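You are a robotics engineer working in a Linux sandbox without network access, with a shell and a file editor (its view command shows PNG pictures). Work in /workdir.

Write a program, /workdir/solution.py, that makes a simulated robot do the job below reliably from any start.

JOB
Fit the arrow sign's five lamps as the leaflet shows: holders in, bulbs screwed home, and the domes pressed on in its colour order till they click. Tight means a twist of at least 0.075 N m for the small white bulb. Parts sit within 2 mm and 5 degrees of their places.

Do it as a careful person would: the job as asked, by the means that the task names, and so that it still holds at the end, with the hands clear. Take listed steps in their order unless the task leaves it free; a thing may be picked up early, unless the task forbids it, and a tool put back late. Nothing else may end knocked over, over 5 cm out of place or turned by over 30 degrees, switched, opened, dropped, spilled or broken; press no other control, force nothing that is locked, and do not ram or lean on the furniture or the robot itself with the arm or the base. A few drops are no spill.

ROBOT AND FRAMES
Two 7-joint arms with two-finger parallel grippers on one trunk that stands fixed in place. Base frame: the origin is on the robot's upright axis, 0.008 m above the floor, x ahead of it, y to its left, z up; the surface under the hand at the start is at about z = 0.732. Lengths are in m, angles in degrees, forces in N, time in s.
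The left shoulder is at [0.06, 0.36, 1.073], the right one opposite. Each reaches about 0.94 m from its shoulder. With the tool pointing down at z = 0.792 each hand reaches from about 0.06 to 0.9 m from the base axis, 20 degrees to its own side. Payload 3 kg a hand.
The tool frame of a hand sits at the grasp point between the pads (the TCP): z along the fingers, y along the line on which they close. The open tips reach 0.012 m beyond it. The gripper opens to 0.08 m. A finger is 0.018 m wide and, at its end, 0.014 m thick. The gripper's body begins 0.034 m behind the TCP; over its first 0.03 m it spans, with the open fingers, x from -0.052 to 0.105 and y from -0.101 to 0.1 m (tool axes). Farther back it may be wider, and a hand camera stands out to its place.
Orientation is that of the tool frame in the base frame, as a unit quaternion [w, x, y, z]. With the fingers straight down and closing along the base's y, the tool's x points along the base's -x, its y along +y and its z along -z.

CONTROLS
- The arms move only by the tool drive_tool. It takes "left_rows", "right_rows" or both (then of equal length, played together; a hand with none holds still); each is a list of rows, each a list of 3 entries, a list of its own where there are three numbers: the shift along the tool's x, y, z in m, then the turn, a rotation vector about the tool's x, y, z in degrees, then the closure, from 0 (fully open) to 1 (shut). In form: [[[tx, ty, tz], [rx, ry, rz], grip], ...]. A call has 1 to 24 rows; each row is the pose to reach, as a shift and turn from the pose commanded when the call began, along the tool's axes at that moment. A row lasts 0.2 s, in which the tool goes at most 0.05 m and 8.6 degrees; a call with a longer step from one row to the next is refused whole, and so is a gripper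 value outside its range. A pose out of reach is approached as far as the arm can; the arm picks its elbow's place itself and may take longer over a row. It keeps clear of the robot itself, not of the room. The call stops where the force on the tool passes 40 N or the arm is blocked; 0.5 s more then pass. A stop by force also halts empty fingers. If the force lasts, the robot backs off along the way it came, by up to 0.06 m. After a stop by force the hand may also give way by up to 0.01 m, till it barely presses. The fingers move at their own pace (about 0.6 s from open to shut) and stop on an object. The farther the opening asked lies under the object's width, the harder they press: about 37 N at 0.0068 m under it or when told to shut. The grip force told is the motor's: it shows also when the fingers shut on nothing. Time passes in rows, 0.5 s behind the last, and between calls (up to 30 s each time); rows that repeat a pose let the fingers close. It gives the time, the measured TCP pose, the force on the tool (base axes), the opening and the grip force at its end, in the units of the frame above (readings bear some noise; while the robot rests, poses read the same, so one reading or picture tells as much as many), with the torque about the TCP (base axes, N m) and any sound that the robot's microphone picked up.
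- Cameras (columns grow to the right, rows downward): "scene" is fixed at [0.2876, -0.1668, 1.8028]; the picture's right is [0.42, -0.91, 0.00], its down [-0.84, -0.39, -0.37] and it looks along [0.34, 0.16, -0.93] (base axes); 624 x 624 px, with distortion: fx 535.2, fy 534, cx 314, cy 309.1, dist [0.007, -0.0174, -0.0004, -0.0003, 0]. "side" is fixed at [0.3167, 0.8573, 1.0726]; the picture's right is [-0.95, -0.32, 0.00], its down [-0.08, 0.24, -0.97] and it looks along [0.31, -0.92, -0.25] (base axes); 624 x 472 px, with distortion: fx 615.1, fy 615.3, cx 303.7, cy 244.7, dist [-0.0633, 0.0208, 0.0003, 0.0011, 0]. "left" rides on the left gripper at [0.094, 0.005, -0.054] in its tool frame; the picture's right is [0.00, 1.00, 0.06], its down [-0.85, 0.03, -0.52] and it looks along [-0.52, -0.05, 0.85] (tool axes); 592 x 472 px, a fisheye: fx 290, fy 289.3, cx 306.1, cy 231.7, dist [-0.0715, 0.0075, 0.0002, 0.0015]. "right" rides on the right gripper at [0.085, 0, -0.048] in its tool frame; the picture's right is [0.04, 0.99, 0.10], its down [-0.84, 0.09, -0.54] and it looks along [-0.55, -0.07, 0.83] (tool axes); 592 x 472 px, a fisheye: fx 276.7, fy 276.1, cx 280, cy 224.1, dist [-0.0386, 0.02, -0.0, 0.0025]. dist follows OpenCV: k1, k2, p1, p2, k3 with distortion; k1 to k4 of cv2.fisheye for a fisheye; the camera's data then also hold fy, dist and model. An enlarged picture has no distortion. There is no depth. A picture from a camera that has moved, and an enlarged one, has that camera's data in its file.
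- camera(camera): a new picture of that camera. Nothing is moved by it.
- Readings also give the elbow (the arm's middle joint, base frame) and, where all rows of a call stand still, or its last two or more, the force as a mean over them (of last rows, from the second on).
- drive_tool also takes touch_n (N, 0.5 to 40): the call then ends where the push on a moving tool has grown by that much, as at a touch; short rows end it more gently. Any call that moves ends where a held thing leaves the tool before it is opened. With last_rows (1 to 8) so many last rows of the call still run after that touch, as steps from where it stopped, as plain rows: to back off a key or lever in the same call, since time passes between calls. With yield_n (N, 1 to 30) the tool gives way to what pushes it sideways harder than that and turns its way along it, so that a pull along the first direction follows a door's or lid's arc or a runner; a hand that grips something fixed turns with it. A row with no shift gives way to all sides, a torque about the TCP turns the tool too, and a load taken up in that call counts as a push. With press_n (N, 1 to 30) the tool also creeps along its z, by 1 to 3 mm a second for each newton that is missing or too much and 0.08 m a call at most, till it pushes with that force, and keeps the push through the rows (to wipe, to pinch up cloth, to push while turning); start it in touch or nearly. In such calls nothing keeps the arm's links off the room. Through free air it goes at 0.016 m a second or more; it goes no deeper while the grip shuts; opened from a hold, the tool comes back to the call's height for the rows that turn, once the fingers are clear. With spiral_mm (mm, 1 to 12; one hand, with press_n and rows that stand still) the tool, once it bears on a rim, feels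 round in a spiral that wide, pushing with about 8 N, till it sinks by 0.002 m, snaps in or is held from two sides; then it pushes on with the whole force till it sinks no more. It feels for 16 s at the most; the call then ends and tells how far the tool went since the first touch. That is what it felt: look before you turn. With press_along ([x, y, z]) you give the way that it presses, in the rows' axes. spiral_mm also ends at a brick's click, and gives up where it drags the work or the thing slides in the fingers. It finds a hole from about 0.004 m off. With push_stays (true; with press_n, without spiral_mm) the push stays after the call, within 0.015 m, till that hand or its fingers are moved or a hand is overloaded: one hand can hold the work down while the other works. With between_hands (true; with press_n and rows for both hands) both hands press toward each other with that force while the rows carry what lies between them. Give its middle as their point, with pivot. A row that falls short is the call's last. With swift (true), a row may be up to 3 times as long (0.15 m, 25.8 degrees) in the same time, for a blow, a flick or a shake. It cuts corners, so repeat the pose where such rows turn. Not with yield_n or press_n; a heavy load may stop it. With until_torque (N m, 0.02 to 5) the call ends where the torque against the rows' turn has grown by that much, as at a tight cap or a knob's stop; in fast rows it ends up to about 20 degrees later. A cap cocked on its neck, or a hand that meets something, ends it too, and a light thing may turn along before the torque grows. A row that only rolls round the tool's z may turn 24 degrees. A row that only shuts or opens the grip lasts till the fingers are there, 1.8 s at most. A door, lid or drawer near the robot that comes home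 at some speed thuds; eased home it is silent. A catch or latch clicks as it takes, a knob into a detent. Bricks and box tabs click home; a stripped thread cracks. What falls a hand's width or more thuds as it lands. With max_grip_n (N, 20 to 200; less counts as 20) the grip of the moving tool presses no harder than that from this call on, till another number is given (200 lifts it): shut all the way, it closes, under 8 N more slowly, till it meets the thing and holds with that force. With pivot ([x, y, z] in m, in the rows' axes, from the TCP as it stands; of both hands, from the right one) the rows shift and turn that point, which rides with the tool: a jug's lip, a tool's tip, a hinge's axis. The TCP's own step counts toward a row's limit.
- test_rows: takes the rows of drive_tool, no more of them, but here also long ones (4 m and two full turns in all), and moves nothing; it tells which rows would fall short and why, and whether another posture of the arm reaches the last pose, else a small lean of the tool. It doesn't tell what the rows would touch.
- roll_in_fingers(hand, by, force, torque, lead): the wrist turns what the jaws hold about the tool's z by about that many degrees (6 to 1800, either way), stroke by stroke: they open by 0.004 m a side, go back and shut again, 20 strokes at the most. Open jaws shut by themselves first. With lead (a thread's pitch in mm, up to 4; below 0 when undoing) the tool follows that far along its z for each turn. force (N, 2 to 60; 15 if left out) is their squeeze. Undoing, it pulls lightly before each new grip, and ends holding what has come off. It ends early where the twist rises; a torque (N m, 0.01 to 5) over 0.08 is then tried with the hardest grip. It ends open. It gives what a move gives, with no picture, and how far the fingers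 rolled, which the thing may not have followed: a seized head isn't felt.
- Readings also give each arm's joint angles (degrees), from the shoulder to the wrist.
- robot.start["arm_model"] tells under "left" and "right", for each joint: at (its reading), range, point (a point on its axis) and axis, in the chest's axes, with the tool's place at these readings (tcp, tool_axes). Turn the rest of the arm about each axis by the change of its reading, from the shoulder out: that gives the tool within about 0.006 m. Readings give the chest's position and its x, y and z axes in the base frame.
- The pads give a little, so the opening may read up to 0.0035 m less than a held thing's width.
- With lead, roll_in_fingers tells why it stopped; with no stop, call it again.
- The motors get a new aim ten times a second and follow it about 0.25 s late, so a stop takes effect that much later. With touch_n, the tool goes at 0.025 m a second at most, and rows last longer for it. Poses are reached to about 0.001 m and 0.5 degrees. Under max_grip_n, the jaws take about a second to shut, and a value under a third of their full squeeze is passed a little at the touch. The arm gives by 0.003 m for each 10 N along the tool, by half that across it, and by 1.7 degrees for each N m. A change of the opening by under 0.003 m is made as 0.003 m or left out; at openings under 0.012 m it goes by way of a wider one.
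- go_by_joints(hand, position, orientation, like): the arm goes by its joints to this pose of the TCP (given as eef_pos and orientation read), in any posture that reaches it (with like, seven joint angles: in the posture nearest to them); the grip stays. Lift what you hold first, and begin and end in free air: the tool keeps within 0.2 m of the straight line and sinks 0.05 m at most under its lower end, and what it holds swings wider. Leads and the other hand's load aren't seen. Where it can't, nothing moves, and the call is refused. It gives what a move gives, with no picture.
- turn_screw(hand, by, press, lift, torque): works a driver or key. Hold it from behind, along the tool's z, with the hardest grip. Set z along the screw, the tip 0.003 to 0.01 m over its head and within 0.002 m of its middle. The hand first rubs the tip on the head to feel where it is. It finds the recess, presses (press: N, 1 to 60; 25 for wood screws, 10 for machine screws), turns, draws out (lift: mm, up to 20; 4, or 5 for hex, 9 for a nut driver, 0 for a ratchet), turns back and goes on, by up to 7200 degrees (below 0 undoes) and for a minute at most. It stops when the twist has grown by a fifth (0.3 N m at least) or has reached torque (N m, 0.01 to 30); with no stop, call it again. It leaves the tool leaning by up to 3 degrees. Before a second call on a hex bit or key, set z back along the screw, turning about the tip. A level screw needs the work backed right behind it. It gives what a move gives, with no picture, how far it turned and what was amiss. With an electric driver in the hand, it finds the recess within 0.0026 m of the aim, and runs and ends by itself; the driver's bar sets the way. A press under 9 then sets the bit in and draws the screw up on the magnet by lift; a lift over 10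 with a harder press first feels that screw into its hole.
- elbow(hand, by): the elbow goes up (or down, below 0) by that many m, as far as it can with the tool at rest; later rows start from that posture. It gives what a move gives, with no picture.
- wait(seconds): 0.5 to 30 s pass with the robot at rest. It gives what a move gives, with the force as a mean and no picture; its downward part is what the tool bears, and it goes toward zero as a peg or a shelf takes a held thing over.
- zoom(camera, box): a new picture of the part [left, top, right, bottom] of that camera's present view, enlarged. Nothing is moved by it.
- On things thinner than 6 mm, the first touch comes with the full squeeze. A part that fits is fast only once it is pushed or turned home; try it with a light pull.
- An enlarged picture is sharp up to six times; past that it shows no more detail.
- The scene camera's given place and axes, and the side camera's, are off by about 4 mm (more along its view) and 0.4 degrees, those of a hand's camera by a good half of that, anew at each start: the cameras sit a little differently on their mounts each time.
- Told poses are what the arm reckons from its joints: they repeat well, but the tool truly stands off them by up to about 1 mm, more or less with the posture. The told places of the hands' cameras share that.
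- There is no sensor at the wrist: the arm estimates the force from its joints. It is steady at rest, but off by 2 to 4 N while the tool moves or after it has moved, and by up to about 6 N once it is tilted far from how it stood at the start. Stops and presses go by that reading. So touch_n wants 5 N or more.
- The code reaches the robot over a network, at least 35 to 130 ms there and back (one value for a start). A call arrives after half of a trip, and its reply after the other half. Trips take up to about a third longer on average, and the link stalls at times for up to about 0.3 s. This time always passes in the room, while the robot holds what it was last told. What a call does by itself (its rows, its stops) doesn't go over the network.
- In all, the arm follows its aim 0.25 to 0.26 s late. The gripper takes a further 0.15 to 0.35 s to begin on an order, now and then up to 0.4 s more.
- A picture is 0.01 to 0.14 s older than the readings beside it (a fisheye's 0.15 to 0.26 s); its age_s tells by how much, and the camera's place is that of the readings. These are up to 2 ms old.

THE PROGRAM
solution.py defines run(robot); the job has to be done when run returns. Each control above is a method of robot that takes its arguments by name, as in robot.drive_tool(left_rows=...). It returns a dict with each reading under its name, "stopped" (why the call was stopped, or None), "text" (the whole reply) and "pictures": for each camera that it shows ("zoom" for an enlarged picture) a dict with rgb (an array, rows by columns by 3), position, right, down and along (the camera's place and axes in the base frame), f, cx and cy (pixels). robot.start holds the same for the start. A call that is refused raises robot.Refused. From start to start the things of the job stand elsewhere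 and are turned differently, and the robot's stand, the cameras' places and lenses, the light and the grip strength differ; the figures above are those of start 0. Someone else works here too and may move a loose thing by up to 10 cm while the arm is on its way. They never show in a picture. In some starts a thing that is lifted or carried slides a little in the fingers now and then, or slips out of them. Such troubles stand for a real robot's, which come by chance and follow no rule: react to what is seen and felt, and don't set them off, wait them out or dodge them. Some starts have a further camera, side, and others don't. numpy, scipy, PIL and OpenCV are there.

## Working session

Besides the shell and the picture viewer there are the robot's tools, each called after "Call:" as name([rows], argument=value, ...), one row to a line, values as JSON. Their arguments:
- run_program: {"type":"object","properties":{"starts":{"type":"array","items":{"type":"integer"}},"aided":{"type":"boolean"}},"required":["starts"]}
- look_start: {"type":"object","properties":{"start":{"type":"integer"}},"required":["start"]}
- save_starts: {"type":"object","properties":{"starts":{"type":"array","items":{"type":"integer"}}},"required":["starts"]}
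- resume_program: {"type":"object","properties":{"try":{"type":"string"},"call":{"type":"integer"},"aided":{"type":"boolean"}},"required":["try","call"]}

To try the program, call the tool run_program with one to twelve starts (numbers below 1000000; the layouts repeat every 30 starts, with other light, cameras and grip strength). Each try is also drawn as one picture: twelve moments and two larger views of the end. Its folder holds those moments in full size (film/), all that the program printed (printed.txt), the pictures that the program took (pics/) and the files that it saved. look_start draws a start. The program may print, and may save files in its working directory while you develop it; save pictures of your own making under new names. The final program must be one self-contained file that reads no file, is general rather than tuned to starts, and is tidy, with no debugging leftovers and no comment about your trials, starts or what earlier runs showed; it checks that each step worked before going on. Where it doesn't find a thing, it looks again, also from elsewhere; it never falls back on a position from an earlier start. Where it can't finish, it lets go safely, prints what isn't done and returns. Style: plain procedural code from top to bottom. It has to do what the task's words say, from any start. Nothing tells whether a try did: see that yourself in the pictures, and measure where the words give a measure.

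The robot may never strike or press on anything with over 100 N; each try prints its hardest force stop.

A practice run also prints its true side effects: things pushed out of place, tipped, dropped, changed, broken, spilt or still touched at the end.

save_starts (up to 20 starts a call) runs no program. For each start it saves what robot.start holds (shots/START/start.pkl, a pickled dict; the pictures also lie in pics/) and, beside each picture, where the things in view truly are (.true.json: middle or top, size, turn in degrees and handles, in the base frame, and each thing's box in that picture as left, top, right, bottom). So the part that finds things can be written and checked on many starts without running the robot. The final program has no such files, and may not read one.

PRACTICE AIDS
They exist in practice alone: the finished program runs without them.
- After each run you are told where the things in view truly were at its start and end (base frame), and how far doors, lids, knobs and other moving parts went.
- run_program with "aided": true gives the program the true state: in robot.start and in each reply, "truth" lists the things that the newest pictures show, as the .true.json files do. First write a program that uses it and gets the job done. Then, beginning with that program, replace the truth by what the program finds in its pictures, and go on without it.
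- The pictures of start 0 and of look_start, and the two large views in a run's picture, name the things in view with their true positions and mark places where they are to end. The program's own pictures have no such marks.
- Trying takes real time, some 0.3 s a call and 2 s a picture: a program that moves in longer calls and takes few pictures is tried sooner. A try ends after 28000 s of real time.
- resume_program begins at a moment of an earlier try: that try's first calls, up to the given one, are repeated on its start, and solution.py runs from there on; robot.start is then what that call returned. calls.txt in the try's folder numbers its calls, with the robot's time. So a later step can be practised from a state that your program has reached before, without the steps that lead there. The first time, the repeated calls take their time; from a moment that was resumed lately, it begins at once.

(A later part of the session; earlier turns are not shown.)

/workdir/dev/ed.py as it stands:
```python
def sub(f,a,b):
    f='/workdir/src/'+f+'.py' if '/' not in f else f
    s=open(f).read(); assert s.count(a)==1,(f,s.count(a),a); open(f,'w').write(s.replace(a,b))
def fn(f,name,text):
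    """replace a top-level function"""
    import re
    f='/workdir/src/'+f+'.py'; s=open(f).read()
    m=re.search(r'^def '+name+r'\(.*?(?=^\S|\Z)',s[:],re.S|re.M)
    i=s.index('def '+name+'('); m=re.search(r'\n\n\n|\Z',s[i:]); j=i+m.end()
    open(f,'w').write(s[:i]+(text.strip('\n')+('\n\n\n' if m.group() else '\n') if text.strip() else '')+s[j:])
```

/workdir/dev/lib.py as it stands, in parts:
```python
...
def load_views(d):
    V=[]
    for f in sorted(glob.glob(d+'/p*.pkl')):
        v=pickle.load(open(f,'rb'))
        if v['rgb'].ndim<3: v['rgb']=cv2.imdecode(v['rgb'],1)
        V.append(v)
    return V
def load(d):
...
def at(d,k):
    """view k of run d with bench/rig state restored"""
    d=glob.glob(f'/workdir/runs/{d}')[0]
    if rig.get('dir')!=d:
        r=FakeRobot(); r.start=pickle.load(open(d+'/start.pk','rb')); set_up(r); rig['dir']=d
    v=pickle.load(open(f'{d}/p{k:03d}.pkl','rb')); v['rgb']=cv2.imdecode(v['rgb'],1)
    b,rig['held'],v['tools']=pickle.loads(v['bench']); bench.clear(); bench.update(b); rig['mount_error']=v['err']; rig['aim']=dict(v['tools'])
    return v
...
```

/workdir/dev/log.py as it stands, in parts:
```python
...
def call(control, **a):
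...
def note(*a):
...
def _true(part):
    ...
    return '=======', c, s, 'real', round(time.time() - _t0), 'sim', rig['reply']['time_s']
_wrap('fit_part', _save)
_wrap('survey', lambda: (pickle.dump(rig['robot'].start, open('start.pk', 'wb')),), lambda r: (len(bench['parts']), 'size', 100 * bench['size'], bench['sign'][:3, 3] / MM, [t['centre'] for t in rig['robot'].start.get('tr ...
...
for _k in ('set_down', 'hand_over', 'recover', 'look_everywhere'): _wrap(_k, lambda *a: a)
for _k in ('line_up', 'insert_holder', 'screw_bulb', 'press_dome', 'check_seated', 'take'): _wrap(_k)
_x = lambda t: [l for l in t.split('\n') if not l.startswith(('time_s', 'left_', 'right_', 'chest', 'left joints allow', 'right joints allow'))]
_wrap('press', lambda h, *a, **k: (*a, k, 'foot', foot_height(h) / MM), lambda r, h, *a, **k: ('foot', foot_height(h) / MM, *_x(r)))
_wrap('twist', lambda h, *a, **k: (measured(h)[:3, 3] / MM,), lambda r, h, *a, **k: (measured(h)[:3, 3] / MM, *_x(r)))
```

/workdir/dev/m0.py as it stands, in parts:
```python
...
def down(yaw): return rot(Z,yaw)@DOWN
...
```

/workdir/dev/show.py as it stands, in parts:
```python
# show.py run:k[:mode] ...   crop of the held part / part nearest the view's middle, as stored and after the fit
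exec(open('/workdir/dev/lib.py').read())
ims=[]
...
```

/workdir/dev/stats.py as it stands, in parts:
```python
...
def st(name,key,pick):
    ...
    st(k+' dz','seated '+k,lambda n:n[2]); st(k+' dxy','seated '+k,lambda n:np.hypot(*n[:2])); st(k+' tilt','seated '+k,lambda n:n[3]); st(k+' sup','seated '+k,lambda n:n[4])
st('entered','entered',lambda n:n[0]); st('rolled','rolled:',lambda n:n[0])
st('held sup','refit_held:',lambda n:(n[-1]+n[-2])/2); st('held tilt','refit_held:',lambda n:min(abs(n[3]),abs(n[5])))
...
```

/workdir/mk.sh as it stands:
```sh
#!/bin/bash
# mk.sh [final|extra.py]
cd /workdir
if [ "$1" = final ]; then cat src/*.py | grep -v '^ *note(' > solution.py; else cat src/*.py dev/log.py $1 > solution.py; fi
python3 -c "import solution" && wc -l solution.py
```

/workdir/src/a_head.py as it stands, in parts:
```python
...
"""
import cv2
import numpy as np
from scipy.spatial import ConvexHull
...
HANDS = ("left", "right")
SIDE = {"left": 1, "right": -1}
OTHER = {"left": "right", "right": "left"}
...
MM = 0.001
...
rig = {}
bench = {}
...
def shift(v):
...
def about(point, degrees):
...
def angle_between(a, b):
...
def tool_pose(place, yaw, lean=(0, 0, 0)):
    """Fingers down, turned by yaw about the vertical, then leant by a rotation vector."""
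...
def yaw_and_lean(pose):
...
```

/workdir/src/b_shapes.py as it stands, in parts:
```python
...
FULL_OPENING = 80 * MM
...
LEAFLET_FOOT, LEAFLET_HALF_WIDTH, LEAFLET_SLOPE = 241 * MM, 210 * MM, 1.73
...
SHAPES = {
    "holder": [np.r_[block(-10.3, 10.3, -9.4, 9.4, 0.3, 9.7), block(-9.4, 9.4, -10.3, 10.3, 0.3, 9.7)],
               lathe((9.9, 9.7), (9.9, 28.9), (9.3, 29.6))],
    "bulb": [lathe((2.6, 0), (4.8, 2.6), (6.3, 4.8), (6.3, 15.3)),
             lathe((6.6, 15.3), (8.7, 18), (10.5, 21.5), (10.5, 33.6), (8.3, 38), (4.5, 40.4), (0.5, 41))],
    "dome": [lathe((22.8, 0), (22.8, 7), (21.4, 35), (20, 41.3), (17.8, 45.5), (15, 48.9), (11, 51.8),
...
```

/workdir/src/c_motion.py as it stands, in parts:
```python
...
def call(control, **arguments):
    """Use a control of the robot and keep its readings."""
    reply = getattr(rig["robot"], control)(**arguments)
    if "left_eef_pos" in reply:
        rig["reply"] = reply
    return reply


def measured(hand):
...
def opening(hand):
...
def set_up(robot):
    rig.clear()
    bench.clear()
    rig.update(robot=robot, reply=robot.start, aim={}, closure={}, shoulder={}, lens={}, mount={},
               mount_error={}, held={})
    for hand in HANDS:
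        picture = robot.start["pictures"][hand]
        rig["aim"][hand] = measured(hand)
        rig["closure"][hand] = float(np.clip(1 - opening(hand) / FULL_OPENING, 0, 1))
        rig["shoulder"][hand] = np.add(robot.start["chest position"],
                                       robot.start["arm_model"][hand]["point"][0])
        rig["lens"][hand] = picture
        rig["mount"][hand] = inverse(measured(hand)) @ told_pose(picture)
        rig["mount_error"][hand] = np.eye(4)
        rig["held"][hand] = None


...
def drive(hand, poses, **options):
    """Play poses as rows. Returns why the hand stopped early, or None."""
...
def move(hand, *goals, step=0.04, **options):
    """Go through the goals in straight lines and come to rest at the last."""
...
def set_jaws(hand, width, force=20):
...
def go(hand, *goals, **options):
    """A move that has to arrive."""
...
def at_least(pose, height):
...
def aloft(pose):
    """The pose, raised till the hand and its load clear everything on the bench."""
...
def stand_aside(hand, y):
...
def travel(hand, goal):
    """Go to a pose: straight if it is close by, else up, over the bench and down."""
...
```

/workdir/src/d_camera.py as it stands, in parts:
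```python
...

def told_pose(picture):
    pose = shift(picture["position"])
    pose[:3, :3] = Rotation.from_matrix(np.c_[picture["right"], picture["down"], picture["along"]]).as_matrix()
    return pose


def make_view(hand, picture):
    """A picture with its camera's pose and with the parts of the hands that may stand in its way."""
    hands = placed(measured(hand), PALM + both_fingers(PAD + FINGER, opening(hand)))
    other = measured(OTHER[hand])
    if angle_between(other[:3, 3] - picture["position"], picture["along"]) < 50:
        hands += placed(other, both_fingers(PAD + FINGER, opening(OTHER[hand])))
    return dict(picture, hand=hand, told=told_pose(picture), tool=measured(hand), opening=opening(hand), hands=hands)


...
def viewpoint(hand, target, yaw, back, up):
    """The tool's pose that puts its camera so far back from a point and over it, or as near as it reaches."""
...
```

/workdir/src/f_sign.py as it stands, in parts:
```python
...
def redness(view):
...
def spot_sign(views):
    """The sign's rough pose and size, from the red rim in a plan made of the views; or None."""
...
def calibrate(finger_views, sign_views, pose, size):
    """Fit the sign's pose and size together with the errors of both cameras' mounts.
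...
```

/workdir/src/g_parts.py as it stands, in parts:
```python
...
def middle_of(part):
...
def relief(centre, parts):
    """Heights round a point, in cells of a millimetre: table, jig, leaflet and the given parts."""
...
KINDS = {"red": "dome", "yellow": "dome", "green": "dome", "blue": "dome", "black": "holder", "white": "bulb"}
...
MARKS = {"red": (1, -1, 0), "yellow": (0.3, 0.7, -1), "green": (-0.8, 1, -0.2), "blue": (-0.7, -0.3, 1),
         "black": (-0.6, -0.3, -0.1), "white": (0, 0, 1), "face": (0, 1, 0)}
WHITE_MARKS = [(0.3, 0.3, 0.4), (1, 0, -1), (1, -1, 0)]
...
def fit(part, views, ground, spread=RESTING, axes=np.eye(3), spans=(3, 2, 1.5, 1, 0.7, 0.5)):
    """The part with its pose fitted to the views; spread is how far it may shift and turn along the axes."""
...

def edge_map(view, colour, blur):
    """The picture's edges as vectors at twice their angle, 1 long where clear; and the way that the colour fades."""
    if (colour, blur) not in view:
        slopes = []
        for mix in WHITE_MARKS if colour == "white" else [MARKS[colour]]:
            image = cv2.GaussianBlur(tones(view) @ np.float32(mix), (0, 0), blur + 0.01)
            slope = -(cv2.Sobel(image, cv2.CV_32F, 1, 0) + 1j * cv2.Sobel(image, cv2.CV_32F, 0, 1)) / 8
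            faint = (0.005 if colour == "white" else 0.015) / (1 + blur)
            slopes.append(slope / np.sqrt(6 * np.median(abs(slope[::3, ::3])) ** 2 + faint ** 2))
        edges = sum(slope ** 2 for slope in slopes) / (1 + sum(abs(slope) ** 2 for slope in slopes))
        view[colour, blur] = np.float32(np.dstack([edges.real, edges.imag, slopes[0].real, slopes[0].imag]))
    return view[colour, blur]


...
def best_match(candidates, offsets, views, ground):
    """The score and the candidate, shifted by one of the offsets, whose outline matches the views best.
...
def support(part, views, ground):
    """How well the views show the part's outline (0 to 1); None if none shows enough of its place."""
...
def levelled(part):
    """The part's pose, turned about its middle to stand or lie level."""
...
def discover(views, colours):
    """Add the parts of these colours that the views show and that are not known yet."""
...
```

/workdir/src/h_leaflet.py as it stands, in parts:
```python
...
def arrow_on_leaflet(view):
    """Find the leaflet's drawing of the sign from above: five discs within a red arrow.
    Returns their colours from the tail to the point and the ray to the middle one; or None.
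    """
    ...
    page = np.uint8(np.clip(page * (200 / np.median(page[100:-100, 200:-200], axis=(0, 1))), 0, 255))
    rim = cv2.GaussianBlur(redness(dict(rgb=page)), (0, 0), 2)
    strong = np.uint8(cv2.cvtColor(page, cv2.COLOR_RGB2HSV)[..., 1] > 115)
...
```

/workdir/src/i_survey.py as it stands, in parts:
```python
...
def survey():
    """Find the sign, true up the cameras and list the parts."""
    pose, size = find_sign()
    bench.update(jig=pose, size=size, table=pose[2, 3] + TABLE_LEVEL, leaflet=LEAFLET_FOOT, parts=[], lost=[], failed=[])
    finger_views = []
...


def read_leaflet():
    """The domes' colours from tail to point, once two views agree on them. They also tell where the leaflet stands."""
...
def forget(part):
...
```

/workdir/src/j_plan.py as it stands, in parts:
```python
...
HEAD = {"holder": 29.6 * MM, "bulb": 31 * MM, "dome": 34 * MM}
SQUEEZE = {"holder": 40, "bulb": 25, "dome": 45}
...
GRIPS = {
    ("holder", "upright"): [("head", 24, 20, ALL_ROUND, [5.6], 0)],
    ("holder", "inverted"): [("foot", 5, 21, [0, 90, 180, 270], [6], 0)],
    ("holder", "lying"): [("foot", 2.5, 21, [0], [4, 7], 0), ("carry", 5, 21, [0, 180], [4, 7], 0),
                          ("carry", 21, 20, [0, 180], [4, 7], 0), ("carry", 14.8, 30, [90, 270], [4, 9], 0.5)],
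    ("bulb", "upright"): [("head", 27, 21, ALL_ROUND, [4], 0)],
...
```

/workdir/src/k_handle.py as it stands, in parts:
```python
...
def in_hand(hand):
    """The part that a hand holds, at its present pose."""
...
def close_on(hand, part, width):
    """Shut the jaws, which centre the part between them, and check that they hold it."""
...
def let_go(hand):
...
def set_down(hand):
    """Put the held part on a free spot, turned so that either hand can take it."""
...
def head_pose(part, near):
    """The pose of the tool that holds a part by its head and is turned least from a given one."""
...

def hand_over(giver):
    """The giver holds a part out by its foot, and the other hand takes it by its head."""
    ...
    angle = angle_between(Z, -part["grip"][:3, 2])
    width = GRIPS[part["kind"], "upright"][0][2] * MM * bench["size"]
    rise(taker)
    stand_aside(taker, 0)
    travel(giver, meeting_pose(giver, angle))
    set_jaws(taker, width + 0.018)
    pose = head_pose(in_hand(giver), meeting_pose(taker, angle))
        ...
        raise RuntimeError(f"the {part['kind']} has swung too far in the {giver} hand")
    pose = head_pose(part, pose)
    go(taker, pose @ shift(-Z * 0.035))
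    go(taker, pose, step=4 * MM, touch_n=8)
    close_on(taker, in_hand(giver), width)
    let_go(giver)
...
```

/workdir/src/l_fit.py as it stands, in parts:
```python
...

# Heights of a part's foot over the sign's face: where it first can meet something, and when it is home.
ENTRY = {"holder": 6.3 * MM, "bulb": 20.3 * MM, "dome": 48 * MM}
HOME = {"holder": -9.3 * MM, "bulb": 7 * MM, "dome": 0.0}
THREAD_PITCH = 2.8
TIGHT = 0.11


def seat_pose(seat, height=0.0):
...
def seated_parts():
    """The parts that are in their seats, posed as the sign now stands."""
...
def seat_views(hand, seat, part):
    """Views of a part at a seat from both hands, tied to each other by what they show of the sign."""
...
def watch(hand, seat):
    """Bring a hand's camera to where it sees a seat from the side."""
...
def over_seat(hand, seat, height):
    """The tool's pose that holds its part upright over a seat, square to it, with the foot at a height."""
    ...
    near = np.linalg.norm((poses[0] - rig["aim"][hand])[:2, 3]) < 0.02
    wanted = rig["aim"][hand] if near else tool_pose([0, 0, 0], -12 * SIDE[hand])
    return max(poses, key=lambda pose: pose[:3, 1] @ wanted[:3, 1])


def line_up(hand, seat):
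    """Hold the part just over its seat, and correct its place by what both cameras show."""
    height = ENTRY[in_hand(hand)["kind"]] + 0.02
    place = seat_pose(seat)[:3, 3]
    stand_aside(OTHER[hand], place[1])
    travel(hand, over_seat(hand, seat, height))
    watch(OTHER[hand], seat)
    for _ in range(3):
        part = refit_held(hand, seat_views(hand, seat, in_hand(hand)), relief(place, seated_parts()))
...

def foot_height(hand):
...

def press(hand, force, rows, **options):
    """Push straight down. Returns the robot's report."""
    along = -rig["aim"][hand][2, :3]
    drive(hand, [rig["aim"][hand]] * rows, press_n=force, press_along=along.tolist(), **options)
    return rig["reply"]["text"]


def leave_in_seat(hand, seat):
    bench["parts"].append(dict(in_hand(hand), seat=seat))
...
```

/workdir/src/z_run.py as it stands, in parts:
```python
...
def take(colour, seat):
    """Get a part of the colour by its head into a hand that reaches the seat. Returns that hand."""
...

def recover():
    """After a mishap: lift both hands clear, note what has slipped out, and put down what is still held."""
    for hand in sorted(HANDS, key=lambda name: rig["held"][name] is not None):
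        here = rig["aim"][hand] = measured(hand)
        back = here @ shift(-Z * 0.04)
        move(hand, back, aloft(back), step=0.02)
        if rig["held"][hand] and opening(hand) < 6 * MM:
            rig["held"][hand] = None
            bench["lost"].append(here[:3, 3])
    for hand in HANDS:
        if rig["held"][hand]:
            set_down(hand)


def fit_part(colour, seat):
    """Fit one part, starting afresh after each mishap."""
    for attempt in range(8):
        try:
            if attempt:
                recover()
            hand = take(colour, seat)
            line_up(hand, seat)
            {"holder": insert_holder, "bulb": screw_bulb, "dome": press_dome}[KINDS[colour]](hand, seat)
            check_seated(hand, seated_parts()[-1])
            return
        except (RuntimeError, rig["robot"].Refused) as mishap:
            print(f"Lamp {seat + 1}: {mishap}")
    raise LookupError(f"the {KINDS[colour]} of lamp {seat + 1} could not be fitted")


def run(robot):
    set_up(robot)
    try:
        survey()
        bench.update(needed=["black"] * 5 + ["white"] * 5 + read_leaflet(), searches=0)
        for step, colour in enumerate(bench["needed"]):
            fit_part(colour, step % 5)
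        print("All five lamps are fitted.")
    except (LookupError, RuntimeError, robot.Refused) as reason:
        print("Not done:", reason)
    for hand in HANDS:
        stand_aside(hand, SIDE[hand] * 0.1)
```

View /workdir/tmp/a.png

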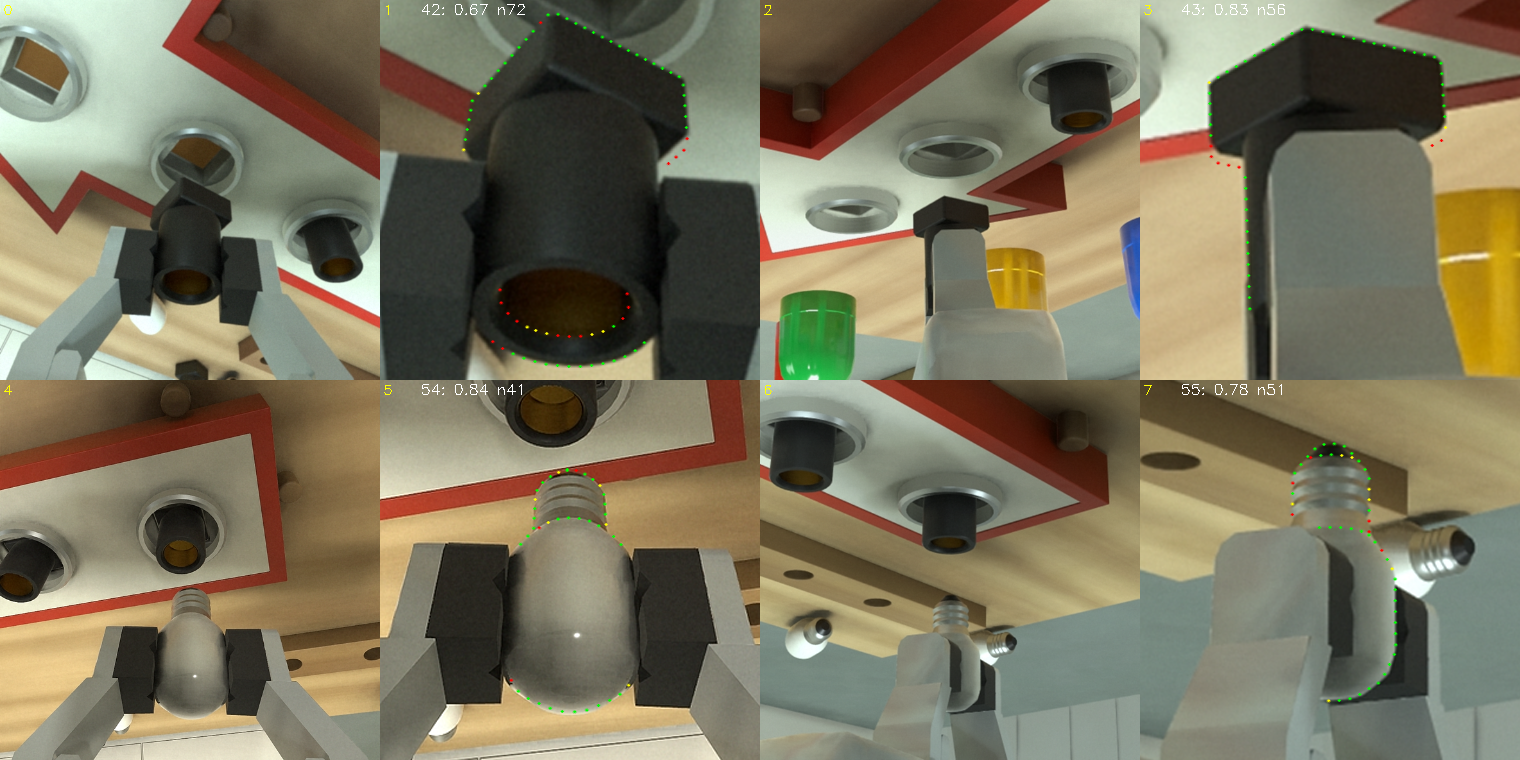

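```bash
cd /workdir && python3 - <<'E'
exec(open('dev/ed.py').read())
s=open('src/b_shapes.py').read().replace('0.3, 9.7)','0.3, 8.4)').replace('(9.9, 9.7)','(9.9, 8.4)'); open('src/b_shapes.py','w').write(s)
s=open('src/l_fit.py').read()
s=s[:s.index('def leave_in_seat')]+'''def put_in(hand, seat):
    """Lower the part into its seat, feeling round for the opening if it lands on the rim."""
    kind = in_hand(hand)["kind"]
    for spiral in (2, 2, 3):
        line_up(hand, seat)
        go(hand, over_seat(hand, seat, ENTRY[kind] + 3 * MM), step=0.01)
        lag = (rig["aim"][hand] - measured(hand))[:3, 3] * [1, 1, 0]
        move(hand, *(shift(0.6 * lag) @ over_seat(hand, seat, height) for height in (ENTRY[kind], HOME[kind] - 2 * MM)),
             step=1.5 * MM, touch_n=6)
        if foot_height(hand) > ENTERED[kind]:
            press(hand, 10, 10, spiral_mm=spiral)
        note("entered " + kind, foot_height(hand) / MM, lag / MM)
        if foot_height(hand) < ENTERED[kind]:
            part, rig["held"][hand] = dict(in_hand(hand), seat=seat, hand=hand, fast=False, checks=0), None
            bench["parts"].append(part)
            return part
        go(hand, shift(Z * 0.01) @ rig["aim"][hand], step=5 * MM)
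    raise RuntimeError(f"the {kind} does not go into its seat")


def twist(hand, by, **options):
    """Roll what is between the jaws, following its thread. Returns the robot's report."""
    reply = call("roll_in_fingers", hand=hand, by=by, force=15, lead=np.sign(by) * THREAD_PITCH * bench["size"], **options)
    rig["aim"][hand] = measured(hand)
    rig["closure"][hand] = float(np.clip(1 - opening(hand) / FULL_OPENING, 0, 1))
    return reply["text"]


def press_holder(hand, part):
    press(hand, 20, 6)
    part["fast"] = True
    let_go(hand)


def screw_bulb(hand, part):
    """Start the thread with a turn about the seat's axis, then centre the hand and roll the bulb tight."""
    head = seat_pose(part["seat"], HOME["bulb"] + HEAD["bulb"] + 3.5 * MM)[:3, 3]
    drive(hand, [about(head, -Z * angle) @ rig["aim"][hand] for angle in range(0, 71, 7)], press_n=5, until_torque=TIGHT)
    let_go(hand)
    go(hand, tool_pose(head, yaw_and_lean(rig["aim"][hand])[0]))
    part["fast"] = any("rose to the torque" in twist(hand, 900, torque=TIGHT) for _ in range(2))


def press_dome(hand, part):
    for force in (20, 25, 30):
        press(hand, force, 8)
        part["fast"] = rig["clicks"] > 0
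        if part["fast"]:
            break
    let_go(hand)


def seen_in_seat(part):
    """The part as both cameras show it in its seat, with the hand lifted off it."""
    hand, seat = part["hand"], part["seat"]
    above = tool_pose(seat_pose(seat, HOME[part["kind"]] + HEAD[part["kind"]] + 0.06)[:3, 3], WORKING_YAW * SIDE[hand])
    go(hand, at_least(rig["aim"][hand], above[2, 3]), step=0.015)
    take_posts(hand, seat, above)
    views = seat_views(hand, seat, part)
    ground = relief(middle_of(part), [other for other in seated_parts() if other is not part])
    raised = best_match([part], np.outer(np.arange(-2, 12, 0.3), Z * MM), views, ground)[1] or part
    seen = fit(raised, views, ground, np.array([MM, MM, 2 * MM, 3, 3, 3]), spans=(2, 1.5, 1, 0.7, 0.5))
    note("seated", part["kind"], (middle_of(seen) - middle_of(part)) / MM, angle_between(Z, seen["pose"][:3, 2]), support(seen, views, ground), _true(part))
    if (support(seen, views, ground) or 0) < 0.4:
        forget(part)
        raise RuntimeError(f"the {part['kind']} has left its seat")
    return seen


def check_seated(part):
    seen = seen_in_seat(part)
    home = middle_of(seen)[2] - middle_of(part)[2] < 1.5 * MM and angle_between(Z, seen["pose"][:3, 2]) < 4.5
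    part["checks"] += 1
    if not (home and part["fast"]):
        if part["checks"] < 3:
            raise RuntimeError(f"the {part['kind']} is not home yet")
        bench["doubts"].append(f"the {part['kind']} of lamp {part['seat'] + 1} does not seem to be home")


def take_again(part):
    """Grip a part that is not home in its seat. A bulb is first undone by a turn, as its thread may be crossed."""
    hand, seen = part["hand"], seen_in_seat(part)
    reach_for_head(hand, dict(seen, pose=levelled(seen)))
    if part["kind"] == "bulb":
        twist(hand, -360)
        let_go(hand)
        go(hand, tool_pose(head_pose(seen, rig["aim"][hand])[:3, 3], WORKING_YAW * SIDE[hand]))
    set_jaws(hand, 0, SQUEEZE[part["kind"]])


'''
open('src/l_fit.py','w').write(s)
sub('l_fit','''# Heights of a part's foot over the sign's face: where it first can meet something, and when it is home.''',
'''# Heights of a part's foot over the sign's face: where it first can meet something, once it has entered, and at home.''')
sub('l_fit','HOME = {','ENTERED = {"holder": -5 * MM, "bulb": 14.3 * MM, "dome": 3.8 * MM}\nHOME = {')
sub('l_fit','TIGHT = 0.11\n','TIGHT = 0.11\nWORKING_YAW = -12\n')
sub('l_fit','tool_pose([0, 0, 0], -12 * SIDE[hand])','tool_pose([0, 0, 0], WORKING_YAW * SIDE[hand])')
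fn('l_fit','watch','''
def take_posts(hand, seat, pose):
    """Bring a hand to a pose over a seat, and the other hand's camera to where it sees the seat from the side."""
    watcher, place = OTHER[hand], seat_pose(seat)[:3, 3]
    if np.linalg.norm((pose - rig["aim"][hand])[:2, 3]) < 0.025:
        go(hand, pose)
    else:
        stand_aside(watcher, place[1])
        travel(hand, pose)
    post = viewpoint(watcher, place, -52 * SIDE[watcher], 0.38, 0.17)
    if np.linalg.norm((post - rig["aim"][watcher])[:3, 3]) > 0.015:
        travel(watcher, post)
''')
sub('l_fit','''    stand_aside(OTHER[hand], place[1])
    travel(hand, over_seat(hand, seat, height))
    watch(OTHER[hand], seat)
''','''    take_posts(hand, seat, over_seat(hand, seat, height))
''')
fn('l_fit','press','''
def press(hand, force, rows, **options):
    """Push straight down."""
    drive(hand, [rig["aim"][hand]] * rows, press_n=force, press_along=(-rig["aim"][hand][2, :3]).tolist(), **options)
''')
sub('l_fit','''        line_up(hand, seat)
        go(''','''        line_up(hand, seat)
        rig["clicks"] = 0
        go(''')
sub('c_motion','''        rig["reply"] = reply
''','''        rig["reply"] = reply
    rig["clicks"] += "snap" in reply["text"]
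''')
sub('c_motion','mount_error={}, held={})','mount_error={}, held={}, clicks=0)')
sub('k_handle','def hand_over','''def head_width(part):
    return GRIPS[part["kind"], "upright"][0][2] * MM * bench["size"]


def reach_for_head(hand, part):
    """Slide the open jaws along a part's axis over its head."""
    pose = head_pose(part, rig["aim"][hand])
    set_jaws(hand, head_width(part) + 0.014)
    go(hand, pose @ shift(-Z * 0.04))
    go(hand, pose, step=4 * MM, touch_n=8)


def hand_over''')
sub('k_handle','''    width = GRIPS[part["kind"], "upright"][0][2] * MM * bench["size"]
    rise''','''    rise''')
sub('k_handle','set_jaws(taker, width + 0.018)','set_jaws(taker, head_width(part) + 0.03)')
sub('k_handle','''    pose = head_pose(part, pose)
    go(taker, pose @ shift(-Z * 0.035))
    go(taker, pose, step=4 * MM, touch_n=8)
    close_on(taker, in_hand(giver), width)''','''    reach_for_head(taker, part)
    close_on(taker, in_hand(giver), head_width(part))''')
fn('z_run','recover','''
def recover():
    """After a mishap: lift both hands clear, note what has slipped out, and put down what is still held."""
    for hand in sorted(HANDS, key=lambda name: rig["held"][name] is not None):
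        here = rig["aim"][hand] = measured(hand)
        if rig["held"][hand] and opening(hand) < 6 * MM:
            rig["held"][hand] = None
            bench["lost"].append(here[:3, 3])
        if not rig["held"][hand] and rig["closure"][hand] == 1:
            let_go(hand)
        back = here @ shift(-Z * 0.04)
        move(hand, back, aloft(back), step=0.02)
    for hand in HANDS:
        if rig["held"][hand]:
            set_down(hand)
''')
fn('z_run','fit_part','''
def fit_part(colour, seat):
    """Fit one part. After a mishap, go on from wherever the part then is."""
    fasten = {"holder": press_holder, "bulb": screw_bulb, "dome": press_dome}[KINDS[colour]]
    for attempt in range(12):
        try:
            if attempt:
                recover()
            part = next((part for part in seated_parts() if (part["colour"], part["seat"]) == (colour, seat)), None)
            if part:
                take_again(part)
            else:
                part = put_in(take(colour, seat), seat)
            fasten(part["hand"], part)
            check_seated(part)
            return
        except (RuntimeError, rig["robot"].Refused) as mishap:
            print(f"Lamp {seat + 1}: {mishap}")
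    raise LookupError(f"the {KINDS[colour]} of lamp {seat + 1} could not be fitted")


def withdraw():
    """Put down anything that is still held and take both hands clear."""
    try:
        recover()
        for hand in sorted(HANDS, key=lambda name: -SIDE[name] * rig["aim"][name][1, 3]):
            stand_aside(hand, 0)
    except (RuntimeError, rig["robot"].Refused) as mishap:
        print("While withdrawing:", mishap)
''')
fn('z_run','run','''
def run(robot):
    set_up(robot)
    to_do = [f"{kind} {seat + 1}" for kind in SHAPES for seat in range(5)]
    try:
        survey()
        bench["needed"] = ["black"] * 5 + ["white"] * 5 + read_leaflet()
        for step, colour in enumerate(bench["needed"]):
            fit_part(colour, step % 5)
            to_do.pop(0)
    except (LookupError, RuntimeError, robot.Refused) as reason:
        bench["doubts"].append(f"{reason}; still to fit: {', '.join(to_do)}")
    if "table" in bench:
        withdraw()
    print("Not done: " + "; ".join(bench["doubts"]) if bench["doubts"] else "All five lamps are fitted.")
''')
sub('c_motion','''    bench.clear()
''','''    bench.clear()
    bench.update(parts=[], lost=[], failed=[], doubts=[], searches=0)
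''')
sub('i_survey',', leaflet=LEAFLET_FOOT, parts=[], lost=[], failed=[])',', leaflet=LEAFLET_FOOT)')
L='/workdir/dev/log.py'
sub(L,"('line_up', 'insert_holder', 'screw_bulb', 'press_dome', 'check_seated', 'take')","('line_up', 'put_in', 'press_holder', 'screw_bulb', 'press_dome', 'check_seated', 'take', 'take_again')")
sub(L,"lambda h, *a, **k: (*a, k, 'foot', foot_height(h) / MM), lambda r, h, *a, **k: ('foot', foot_height(h) / MM, *_x(r)))","lambda h, *a, **k: (*a, k, measured(h)[:3, 3] / MM), lambda r, h, *a, **k: (measured(h)[:3, 3] / MM, *_x(rig['reply']['text'])))")
sub('/workdir/dev/stats.py',"st('entered','entered',lambda n:n[0]); ","    st(k+' entered','entered '+k,lambda n:n[0])\n")
E
grep -h '^\[' runs/015*/moves.txt | grep -o 'heard: [a-z, ]*' | sort | uniq -c; ./mk.sh
```

```text
     17 heard: snap
      3 heard: snap stops so far
1618 solution.py
```

Call:
run_program(starts=[1,2,11,13,14,25,28,7], aided=true)

```text
start 1: the simulator could not run this start; take another

start 2: the simulator could not run this start; take another

start 11: the program ran to its end; ended at 1378 s after 582 calls; force stops 0; side effects: none; picture: runs/016_start11/film.png
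truly, at the start (base frame, m): black lamp holder middle [0.497, 0.286, 0.754], turned -169.0 degrees; black lamp holder middle [0.583, 0.415, 0.763], turned -24.0 degrees; black lamp holder middle [0.683, 0.544, 0.754], turned -90.0 degrees; black lamp holder middle [0.698, 0.382, 0.763], turned 129.0 degrees; black lamp holder middle [0.824, 0.061, 0.763], turned -161.0 degrees; small white bulb middle [0.778, 0.529, 0.749], turned 0.0 degrees; yellow lamp dome middle [0.732, -0.011, 0.775], turned 21.0 degrees; small white bulb middle [0.805, 0.452, 0.758], turned 40.0 degrees; red lamp dome middle [0.768, 0.076, 0.775], turned -168.0 degrees; small white bulb middle [0.822, 0.298, 0.758], turned 39.0 degrees; blue lamp dome middle [0.744, -0.121, 0.775], turned -176.0 degrees; small white bulb middle [0.827, 0.181, 0.758], turned 33.0 degrees; yellow lamp dome middle [0.662, -0.262, 0.767], turned 0.0 degrees; small white bulb middle [0.824, 0.358, 0.758], turned -148.0 degrees; green lamp dome middle [0.766, -0.248, 0.767], turned -51.0 degrees; green t-shirt middle [0.628, -0.409, 0.772], its own corners (two of the hem, then the upper outer ends) [[0.55, -0.415, 0.741], [0.621, -0.405, 0.741], [0.679, -0.507, 0.741], [0.572, -0.333, 0.741]], the middle of its top edge [0.713, -0.43, 0.745], 21% lying open
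truly, at the end (base frame, m): black lamp holder middle [0.624, 0.163, 0.774], turned -89.0 degrees; black lamp holder middle [0.625, 0.092, 0.774], turned 0.0 degrees; black lamp holder middle [0.622, 0.305, 0.774], turned -90.0 degrees; black lamp holder middle [0.623, 0.234, 0.774], turned -179.0 degrees; black lamp holder middle [0.626, 0.021, 0.774], turned 90.0 degrees; small white bulb middle [0.625, 0.092, 0.796], turned -56.0 degrees; yellow lamp dome middle [0.622, 0.305, 0.796], turned 78.0 degrees; small white bulb middle [0.623, 0.234, 0.796], turned -71.0 degrees; red lamp dome middle [0.623, 0.234, 0.796], turned -108.0 degrees; small white bulb middle [0.624, 0.163, 0.796], turned -84.0 degrees; blue lamp dome middle [0.624, 0.163, 0.796], turned 130.0 degrees; small white bulb middle [0.626, 0.021, 0.796], turned -83.0 degrees; yellow lamp dome middle [0.625, 0.092, 0.796], turned -52.0 degrees; small white bulb middle [0.622, 0.305, 0.796], turned -81.0 degrees; green lamp dome middle [0.626, 0.021, 0.796], turned -95.0 degrees; green t-shirt middle [0.628, -0.409, 0.772], its own corners (two of the hem, then the upper outer ends) [[0.55, -0.415, 0.741], [0.621, -0.405, 0.741], [0.679, -0.507, 0.741], [0.572, -0.333, 0.741]], the middle of its top edge [0.712, -0.43, 0.745], 21% lying open
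Lamp 2: the left hand closed to 0 mm on the holder
Lamp 4: the black holder is not where it was
All five lamps are fitted.

start 13: the program ran to its end; ended at 1301 s after 565 calls; force stops 0; side effects: none; picture: runs/016_start13/film.png
truly, at the start (base frame, m): black lamp holder middle [0.452, 0.136, 0.752], turned -158.0 degrees; black lamp holder middle [0.521, 0.079, 0.76], turned -37.0 degrees; black lamp holder middle [0.695, 0.455, 0.752], turned -153.0 degrees; black lamp holder middle [0.858, 0.26, 0.76], turned -176.0 degrees; black lamp holder middle [0.744, -0.004, 0.76], turned -92.0 degrees; small white bulb middle [0.902, 0.495, 0.747], turned -131.0 degrees; yellow lamp dome middle [0.77, -0.149, 0.772], turned -126.0 degrees; small white bulb middle [0.734, 0.386, 0.755], turned 148.0 degrees; red lamp dome middle [0.462, -0.183, 0.764], turned 44.0 degrees; small white bulb middle [0.79, -0.065, 0.755], turned 34.0 degrees; green lamp dome middle [0.571, -0.34, 0.764], turned 98.0 degrees; small white bulb middle [0.81, 0.262, 0.755], turned -23.0 degrees; yellow lamp dome middle [0.774, 0.075, 0.772], turned 20.0 degrees; small white bulb middle [0.788, 0.128, 0.755], turned 103.0 degrees; blue lamp dome middle [0.561, -0.23, 0.772], turned -62.0 degrees; arrow sign body middle [0.618, 0.061, 0.759], turned -95.0 degrees
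truly, at the end (base frame, m): black lamp holder middle [0.627, 0.155, 0.771], turned 84.0 degrees; black lamp holder middle [0.614, 0.012, 0.771], turned -94.0 degrees; black lamp holder middle [0.634, 0.226, 0.771], turned -96.0 degrees; black lamp holder middle [0.607, -0.059, 0.771], turned 176.0 degrees; black lamp holder middle [0.621, 0.083, 0.771], turned 175.0 degrees; small white bulb middle [0.607, -0.059, 0.793], turned -87.0 degrees; yellow lamp dome middle [0.614, 0.012, 0.793], turned -167.0 degrees; small white bulb middle [0.634, 0.226, 0.793], turned 45.0 degrees; red lamp dome middle [0.627, 0.154, 0.793], turned 117.0 degrees; small white bulb middle [0.621, 0.083, 0.793], turned 71.0 degrees; green lamp dome middle [0.62, 0.083, 0.793], turned 66.0 degrees; small white bulb middle [0.627, 0.155, 0.793], turned 134.0 degrees; yellow lamp dome middle [0.634, 0.226, 0.793], turned 91.0 degrees; small white bulb middle [0.614, 0.012, 0.793], turned 71.0 degrees; blue lamp dome middle [0.607, -0.059, 0.793], turned -107.0 degrees; green t-shirt middle [0.563, -0.487, 0.769], its own corners (two of the hem, then the upper outer ends) [[0.484, -0.484, 0.738], [0.557, -0.482, 0.738], [0.603, -0.589, 0.738], [0.516, -0.405, 0.738]], the middle of its top edge [0.645, -0.517, 0.742], 21% lying open
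All five lamps are fitted.

start 14: the simulator could not run this start; take another

start 25: the simulator could not run this start; take another

start 28: the program ran to its end; ended at 790 s after 340 calls; force stops 0; side effects: none; picture: runs/016_start28/film.png
truly, at the start (base frame, m): black lamp holder middle [0.479, 0.108, 0.764], turned -163.0 degrees; black lamp holder middle [0.592, 0.297, 0.756], turned 109.0 degrees; black lamp holder middle [0.745, 0.266, 0.764], turned -81.0 degrees; black lamp holder middle [0.706, 0.287, 0.764], turned -13.0 degrees; black lamp holder middle [0.813, -0.05, 0.764], turned -142.0 degrees; small white bulb middle [0.766, 0.192, 0.76], turned -41.0 degrees; yellow lamp dome middle [0.742, -0.164, 0.777], turned 173.0 degrees; small white bulb middle [0.818, 0.167, 0.76], turned 7.0 degrees; red lamp dome middle [0.639, -0.476, 0.777], turned -11.0 degrees; small white bulb middle [0.697, 0.122, 0.77], turned -40.0 degrees; blue lamp dome middle [0.574, -0.442, 0.777], turned 148.0 degrees; small white bulb middle [0.758, 0.069, 0.76], turned 13.0 degrees; yellow lamp dome middle [0.744, -0.223, 0.777], turned 90.0 degrees; small white bulb middle [0.767, 0.016, 0.76], turned 10.0 degrees; green lamp dome middle [0.797, -0.463, 0.777], turned 138.0 degrees; arrow sign body middle [0.612, -0.108, 0.763], turned -83.0 degrees
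truly, at the end (base frame, m): black lamp holder middle [0.617, -0.16, 0.776], turned -84.0 degrees; black lamp holder middle [0.6, -0.011, 0.776], turned -173.0 degrees; black lamp holder middle [0.591, 0.062, 0.776], turned -83.0 degrees; black lamp holder middle [0.609, -0.086, 0.776], turned 6.0 degrees; black lamp holder middle [0.627, -0.234, 0.776], turned -173.0 degrees; small white bulb middle [0.6, -0.011, 0.799], turned 105.0 degrees; yellow lamp dome middle [0.742, -0.165, 0.777], turned 173.0 degrees; small white bulb middle [0.609, -0.086, 0.799], turned 110.0 degrees; red lamp dome middle [0.639, -0.476, 0.777], turned -11.0 degrees; small white bulb middle [0.591, 0.062, 0.799], turned 114.0 degrees; blue lamp dome middle [0.574, -0.442, 0.777], turned 148.0 degrees; small white bulb middle [0.758, 0.069, 0.76], turned 13.0 degrees; yellow lamp dome middle [0.744, -0.224, 0.777], turned 90.0 degrees; small white bulb middle [0.767, 0.015, 0.76], turned 10.0 degrees; green lamp dome middle [0.797, -0.463, 0.777], turned 138.0 degrees; green t-shirt middle [0.676, -0.655, 0.772], its own corners (two of the hem, then the upper outer ends) [[0.598, -0.669, 0.742], [0.669, -0.652, 0.742], [0.737, -0.747, 0.741], [0.613, -0.585, 0.741]], the middle of its top edge [0.762, -0.667, 0.745], 21% lying open
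Lamp 3: the holder does not go into its seat
Not done: no white bulb lies where a hand can take it; still to fit: bulb 4, bulb 5, dome 1, dome 2, dome 3, dome 4, dome 5

start 7: the program ran to its end; ended at 1253 s after 544 calls; force stops 0; side effects: none; picture: runs/016_start7/film.png
truly, at the start (base frame, m): black lamp holder middle [0.507, 0.289, 0.762], turned 45.0 degrees; black lamp holder middle [0.466, 0.12, 0.748], turned -5.0 degrees; black lamp holder middle [0.775, 0.27, 0.762], turned 147.0 degrees; black lamp holder middle [0.823, 0.209, 0.762], turned -162.0 degrees; black lamp holder middle [0.757, 0.006, 0.762], turned -40.0 degrees; small white bulb middle [0.706, 0.236, 0.757], turned 176.0 degrees; yellow lamp dome middle [0.572, -0.329, 0.774], turned 176.0 degrees; small white bulb middle [0.748, 0.34, 0.757], turned 99.0 degrees; red lamp dome middle [0.834, -0.193, 0.774], turned 22.0 degrees; small white bulb middle [0.715, 0.172, 0.757], turned 171.0 degrees; blue lamp dome middle [0.78, -0.054, 0.774], turned -141.0 degrees; small white bulb middle [0.78, -0.164, 0.757], turned -157.0 degrees; yellow lamp dome middle [0.716, -0.418, 0.774], turned -70.0 degrees; small white bulb middle [0.827, 0.023, 0.757], turned 86.0 degrees; green lamp dome middle [0.747, -0.317, 0.774], turned -120.0 degrees; arrow sign body middle [0.64, -0.048, 0.761], turned -84.0 degrees
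truly, at the end (base frame, m): black lamp holder middle [0.621, 0.123, 0.773], turned 98.0 degrees; black lamp holder middle [0.654, -0.173, 0.773], turned -173.0 degrees; black lamp holder middle [0.63, 0.049, 0.773], turned -174.0 degrees; black lamp holder middle [0.638, -0.025, 0.773], turned -83.0 degrees; black lamp holder middle [0.646, -0.099, 0.773], turned 8.0 degrees; small white bulb middle [0.638, -0.025, 0.796], turned 60.0 degrees; yellow lamp dome middle [0.621, 0.123, 0.796], turned 138.0 degrees; small white bulb middle [0.621, 0.123, 0.796], turned 57.0 degrees; red lamp dome middle [0.629, 0.049, 0.796], turned -16.0 degrees; small white bulb middle [0.646, -0.099, 0.796], turned 28.0 degrees; blue lamp dome middle [0.638, -0.025, 0.796], turned 159.0 degrees; small white bulb middle [0.63, 0.049, 0.796], turned 58.0 degrees; yellow lamp dome middle [0.646, -0.099, 0.796], turned -122.0 degrees; small white bulb middle [0.654, -0.173, 0.796], turned 83.0 degrees; green lamp dome middle [0.654, -0.173, 0.796], turned -158.0 degrees; green t-shirt middle [0.702, -0.595, 0.769], its own corners (two of the hem, then the upper outer ends) [[0.624, -0.609, 0.739], [0.695, -0.592, 0.739], [0.762, -0.688, 0.739], [0.639, -0.525, 0.739]], the middle of its top edge [0.788, -0.608, 0.743], 21% lying open
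All five lamps are fitted.
```

```bash
cd /workdir && ls -d runs/016*; for s in 1 2 14 25; do echo == $s; ls runs/016_start$s 2>/dev/null | wc -l; tail -n 2 runs/016_start$s/notes.txt 2>/dev/null | cut -c1-160; done; df -h /workdir | tail -1; free -m; du -sh runs; python3 dev/stats.py '016*'
```

```text
runs/016_start1
runs/016_start11
runs/016_start13
runs/016_start14
runs/016_start2
runs/016_start25
runs/016_start28
runs/016_start7
== 1
24
#0 p0 survey None
#38 p18 calibrate: 0.96 [-0.6 -1.5 -2.4  0.   0.1 -0.3] [ 0.5 -0.7 -3.3  0.1 -0.1  0. ]
== 2
24
#0 p0 survey None
#38 p18 calibrate: 1.0 [ 2.1 -3.2 -3.4 -0.  -0.   0.2] [-0.  -0.  -2.6 -0.1 -0.1 -0.2]
== 14
24
#0 p0 survey None
#41 p18 calibrate: 0.98 [-0.  -1.8  2.4 -0.1  0.   0.2] [ 1.1 -2.4 -3.2 -0.1  0.1 -0.1]
== 25
24
#0 p0 survey None
#38 p18 calibrate: 0.98 [-2.8  1.7  2.5 -0.3  0.1 -0. ] [-2.   1.2  4.4  0.1 -0.1 -0.1]
/dev/vda        252G  3.7G   78G   5% /
               total        used        free      shared  buff/cache   available
Mem:            3984         308        3742          13         116        3676
Swap:              0           0           0
2.1G	runs
seat score             n=238 [0.64 0.75 0.84 0.94 0.98] | 016_start11 #195 p56 | 016_start7 #540 p134
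seat offset            n=238 [0.   0.22 0.7  1.4  4.05] | 016_start13 #456 p110 | 016_start7 #203 p58
holder dz              n= 20 [-0.8  -0.71 -0.5  -0.29  0.1 ] | 016_start28 #156 p50 | 016_start13 #172 p52
holder dxy             n= 20 [0.1  0.19 0.34 0.55 0.72] | 016_start13 #112 p38 | 016_start13 #135 p44
holder tilt            n= 20 [0.02 0.13 0.65 1.24 1.39] | 016_start7 #111 p38 | 016_start28 #215 p64
holder sup             n= 20 [0.74 0.76 0.78 0.79 0.81] | 016_start7 #175 p52 | 016_start13 #65 p26
holder entered         n= 23 [-9.83 -9.72 -9.24 -2.63 -0.06] | 016_start7 #130 p42 | 016_start28 #127 p44
bulb dz                n= 18 [-0.2  -0.2  -0.1   0.13  0.4 ] | 016_start11 #353 p88 | 016_start13 #439 p104
bulb dxy               n= 18 [0.14 0.14 0.28 0.42 0.57] | 016_start13 #385 p94 | 016_start28 #243 p72
bulb tilt              n= 18 [0.03 0.18 0.5  0.83 1.28] | 016_start13 #281 p74 | 016_start13 #439 p104
bulb sup               n= 18 [0.78 0.8  0.83 0.87 0.87] | 016_start7 #256 p72 | 016_start11 #405 p98
bulb entered           n= 18 [11.02 11.41 11.88 13.24 13.91] | 016_start28 #274 p78 | 016_start11 #252 p68
dome dz                n= 15 [-0.9  -0.76 -0.2   0.46  0.7 ] | 016_start7 #516 p128 | 016_start7 #492 p122
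dome dxy               n= 15 [0.1  0.21 0.5  1.42 1.94] | 016_start11 #482 p116 | 016_start13 #561 p136
dome tilt              n= 15 [0.43 0.53 1.27 1.75 1.97] | 016_start11 #554 p134 | 016_start7 #540 p134
dome sup               n= 15 [0.77 0.81 0.84 0.9  0.91] | 016_start13 #537 p130 | 016_start7 #492 p122
dome entered           n= 15 [0.67 0.86 1.46 1.85 2.02] | 016_start13 #555 p134 | 016_start13 #483 p116
rolled                 n= 18 [532.  545.2 622.5 778.3 788. ] | 016_start28 #278 p78 | 016_start11 #451 p106
held sup               n= 84 [0.53 0.72 0.81 0.85 0.89] | 016_start7 #153 p48 | 016_start7 #483 p120
held tilt              n= 84 [ 0.    0.2   0.75  1.9  11.7 ] | 016_start11 #434 p104 | 016_start11 #290 p76
real                   n= 54 [ 890.   942.4 1470.5 2162.5 2293. ] | 016_start28 #43 p20 | 016_start11 #554 p134
spirals 9
016_start28 #128 p44 !! put_in RuntimeError('the holder does not go into its seat')
016_start28 #336 p90 !! take LookupError('no white bulb lies where a hand can take it')
016_start11 #77 p28 !! close_on RuntimeError('the left hand closed to 0 mm on the holder')
016_start11 #127 p41 !! pick_up RuntimeError('the black holder is not where it was')
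```

```bash
cd /workdir && (dmesg 2>/dev/null | grep -i 'killed process\|out of memory' | tail -5 | cut -c1-200); cat > dev/mem.py <<'E'
exec(open('dev/lib.py').read())
import resource,time
rss=lambda:resource.getrusage(resource.RUSAGE_SELF).ru_maxrss//1024
V=[at('016_start11',k) for k in range(19)]; print('loaded',rss())
t=time.time(); sp=spot_sign(V[:2]); print('spot',rss(),time.time()-t)
calibrate(V[2:6],V[6:18],*sp); print('cal',rss(),time.time()-t)
bench['parts']=[]; discover(V[6:18],KINDS); print('disc',rss(),len(bench['parts']),time.time()-t)
arrow_on_leaflet(V[18]); print('leaf',rss())
E
python3 dev/mem.py; python3 - <<'E'
exec(open('/workdir/dev/ed.py').read())
sub('a_head','import cv2\n','from functools import lru_cache\n\nimport cv2\n')
sub('d_camera','def told_pose','''class View(dict):
    """A picture with its data. It is known by its identity, so that maps made from it can be kept for a while."""
    __hash__, __eq__ = object.__hash__, object.__eq__


def told_pose''')
sub('d_camera','return dict(picture, hand','return View(picture, hand')
fn('e_fit','tones','''
@lru_cache(maxsize=5)
def tones(view):
    """The picture on a scale on which an edge is as strong in the shade as in the light."""
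    return np.log(cv2.GaussianBlur(view["rgb"].astype(np.float32), (0, 0), 0.7) + 60)
''')
fn('g_parts','mark','''
@lru_cache(maxsize=6)
def mark(view, colour):
    return tones(view) @ np.float32(MARKS[colour])
''')
fn('g_parts','edge_map','''
@lru_cache(maxsize=6)
def edge_map(view, colour, blur):
    """The picture's edges as vectors at twice their angle, 1 long where clear; and the way that the colour fades."""
    slopes = []
    for mix in WHITE_MARKS if colour == "white" else [MARKS[colour]]:
        image = cv2.GaussianBlur(tones(view) @ np.float32(mix), (0, 0), blur + 0.01)
        slope = -(cv2.Sobel(image, cv2.CV_32F, 1, 0) + 1j * cv2.Sobel(image, cv2.CV_32F, 0, 1)) / 8
        faint = (0.005 if colour == "white" else 0.015) / (1 + blur)
        slopes.append(slope / np.sqrt(6 * np.median(abs(slope[::3, ::3])) ** 2 + faint ** 2))
    edges = sum(slope ** 2 for slope in slopes) / (1 + sum(abs(slope) ** 2 for slope in slopes))
    return np.float32(np.dstack([edges.real, edges.imag, slopes[0].real, slopes[0].imag]))
''')
sub('h_leaflet','redness(dict(rgb=page))','redness(View(rgb=page))')
sub('/workdir/dev/lib.py',"v=pickle.load(open(f,'rb'))","v=View(pickle.load(open(f,'rb')))")
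sub('/workdir/dev/lib.py',"v=pickle.load(open(f'{d}/p{k:03d}.pkl','rb'))","v=View(pickle.load(open(f'{d}/p{k:03d}.pkl','rb')))")
E
python3 dev/mem.py; python3 -c "
import resource,cv2,numpy
print(resource.getrusage(resource.RUSAGE_SELF).ru_maxrss//1024)
import scipy.spatial
print(resource.getrusage(resource.RUSAGE_SELF).ru_maxrss//1024)"
```

```text
loaded 110
spot 145 1.1298980712890625
cal 198 2.179297924041748
disc 575 15 36.35057187080383
leaf 656
loaded 110
spot 145 1.1628108024597168
cal 154 2.5752127170562744
disc 232 15 45.25914669036865
leaf 305
42
77
```

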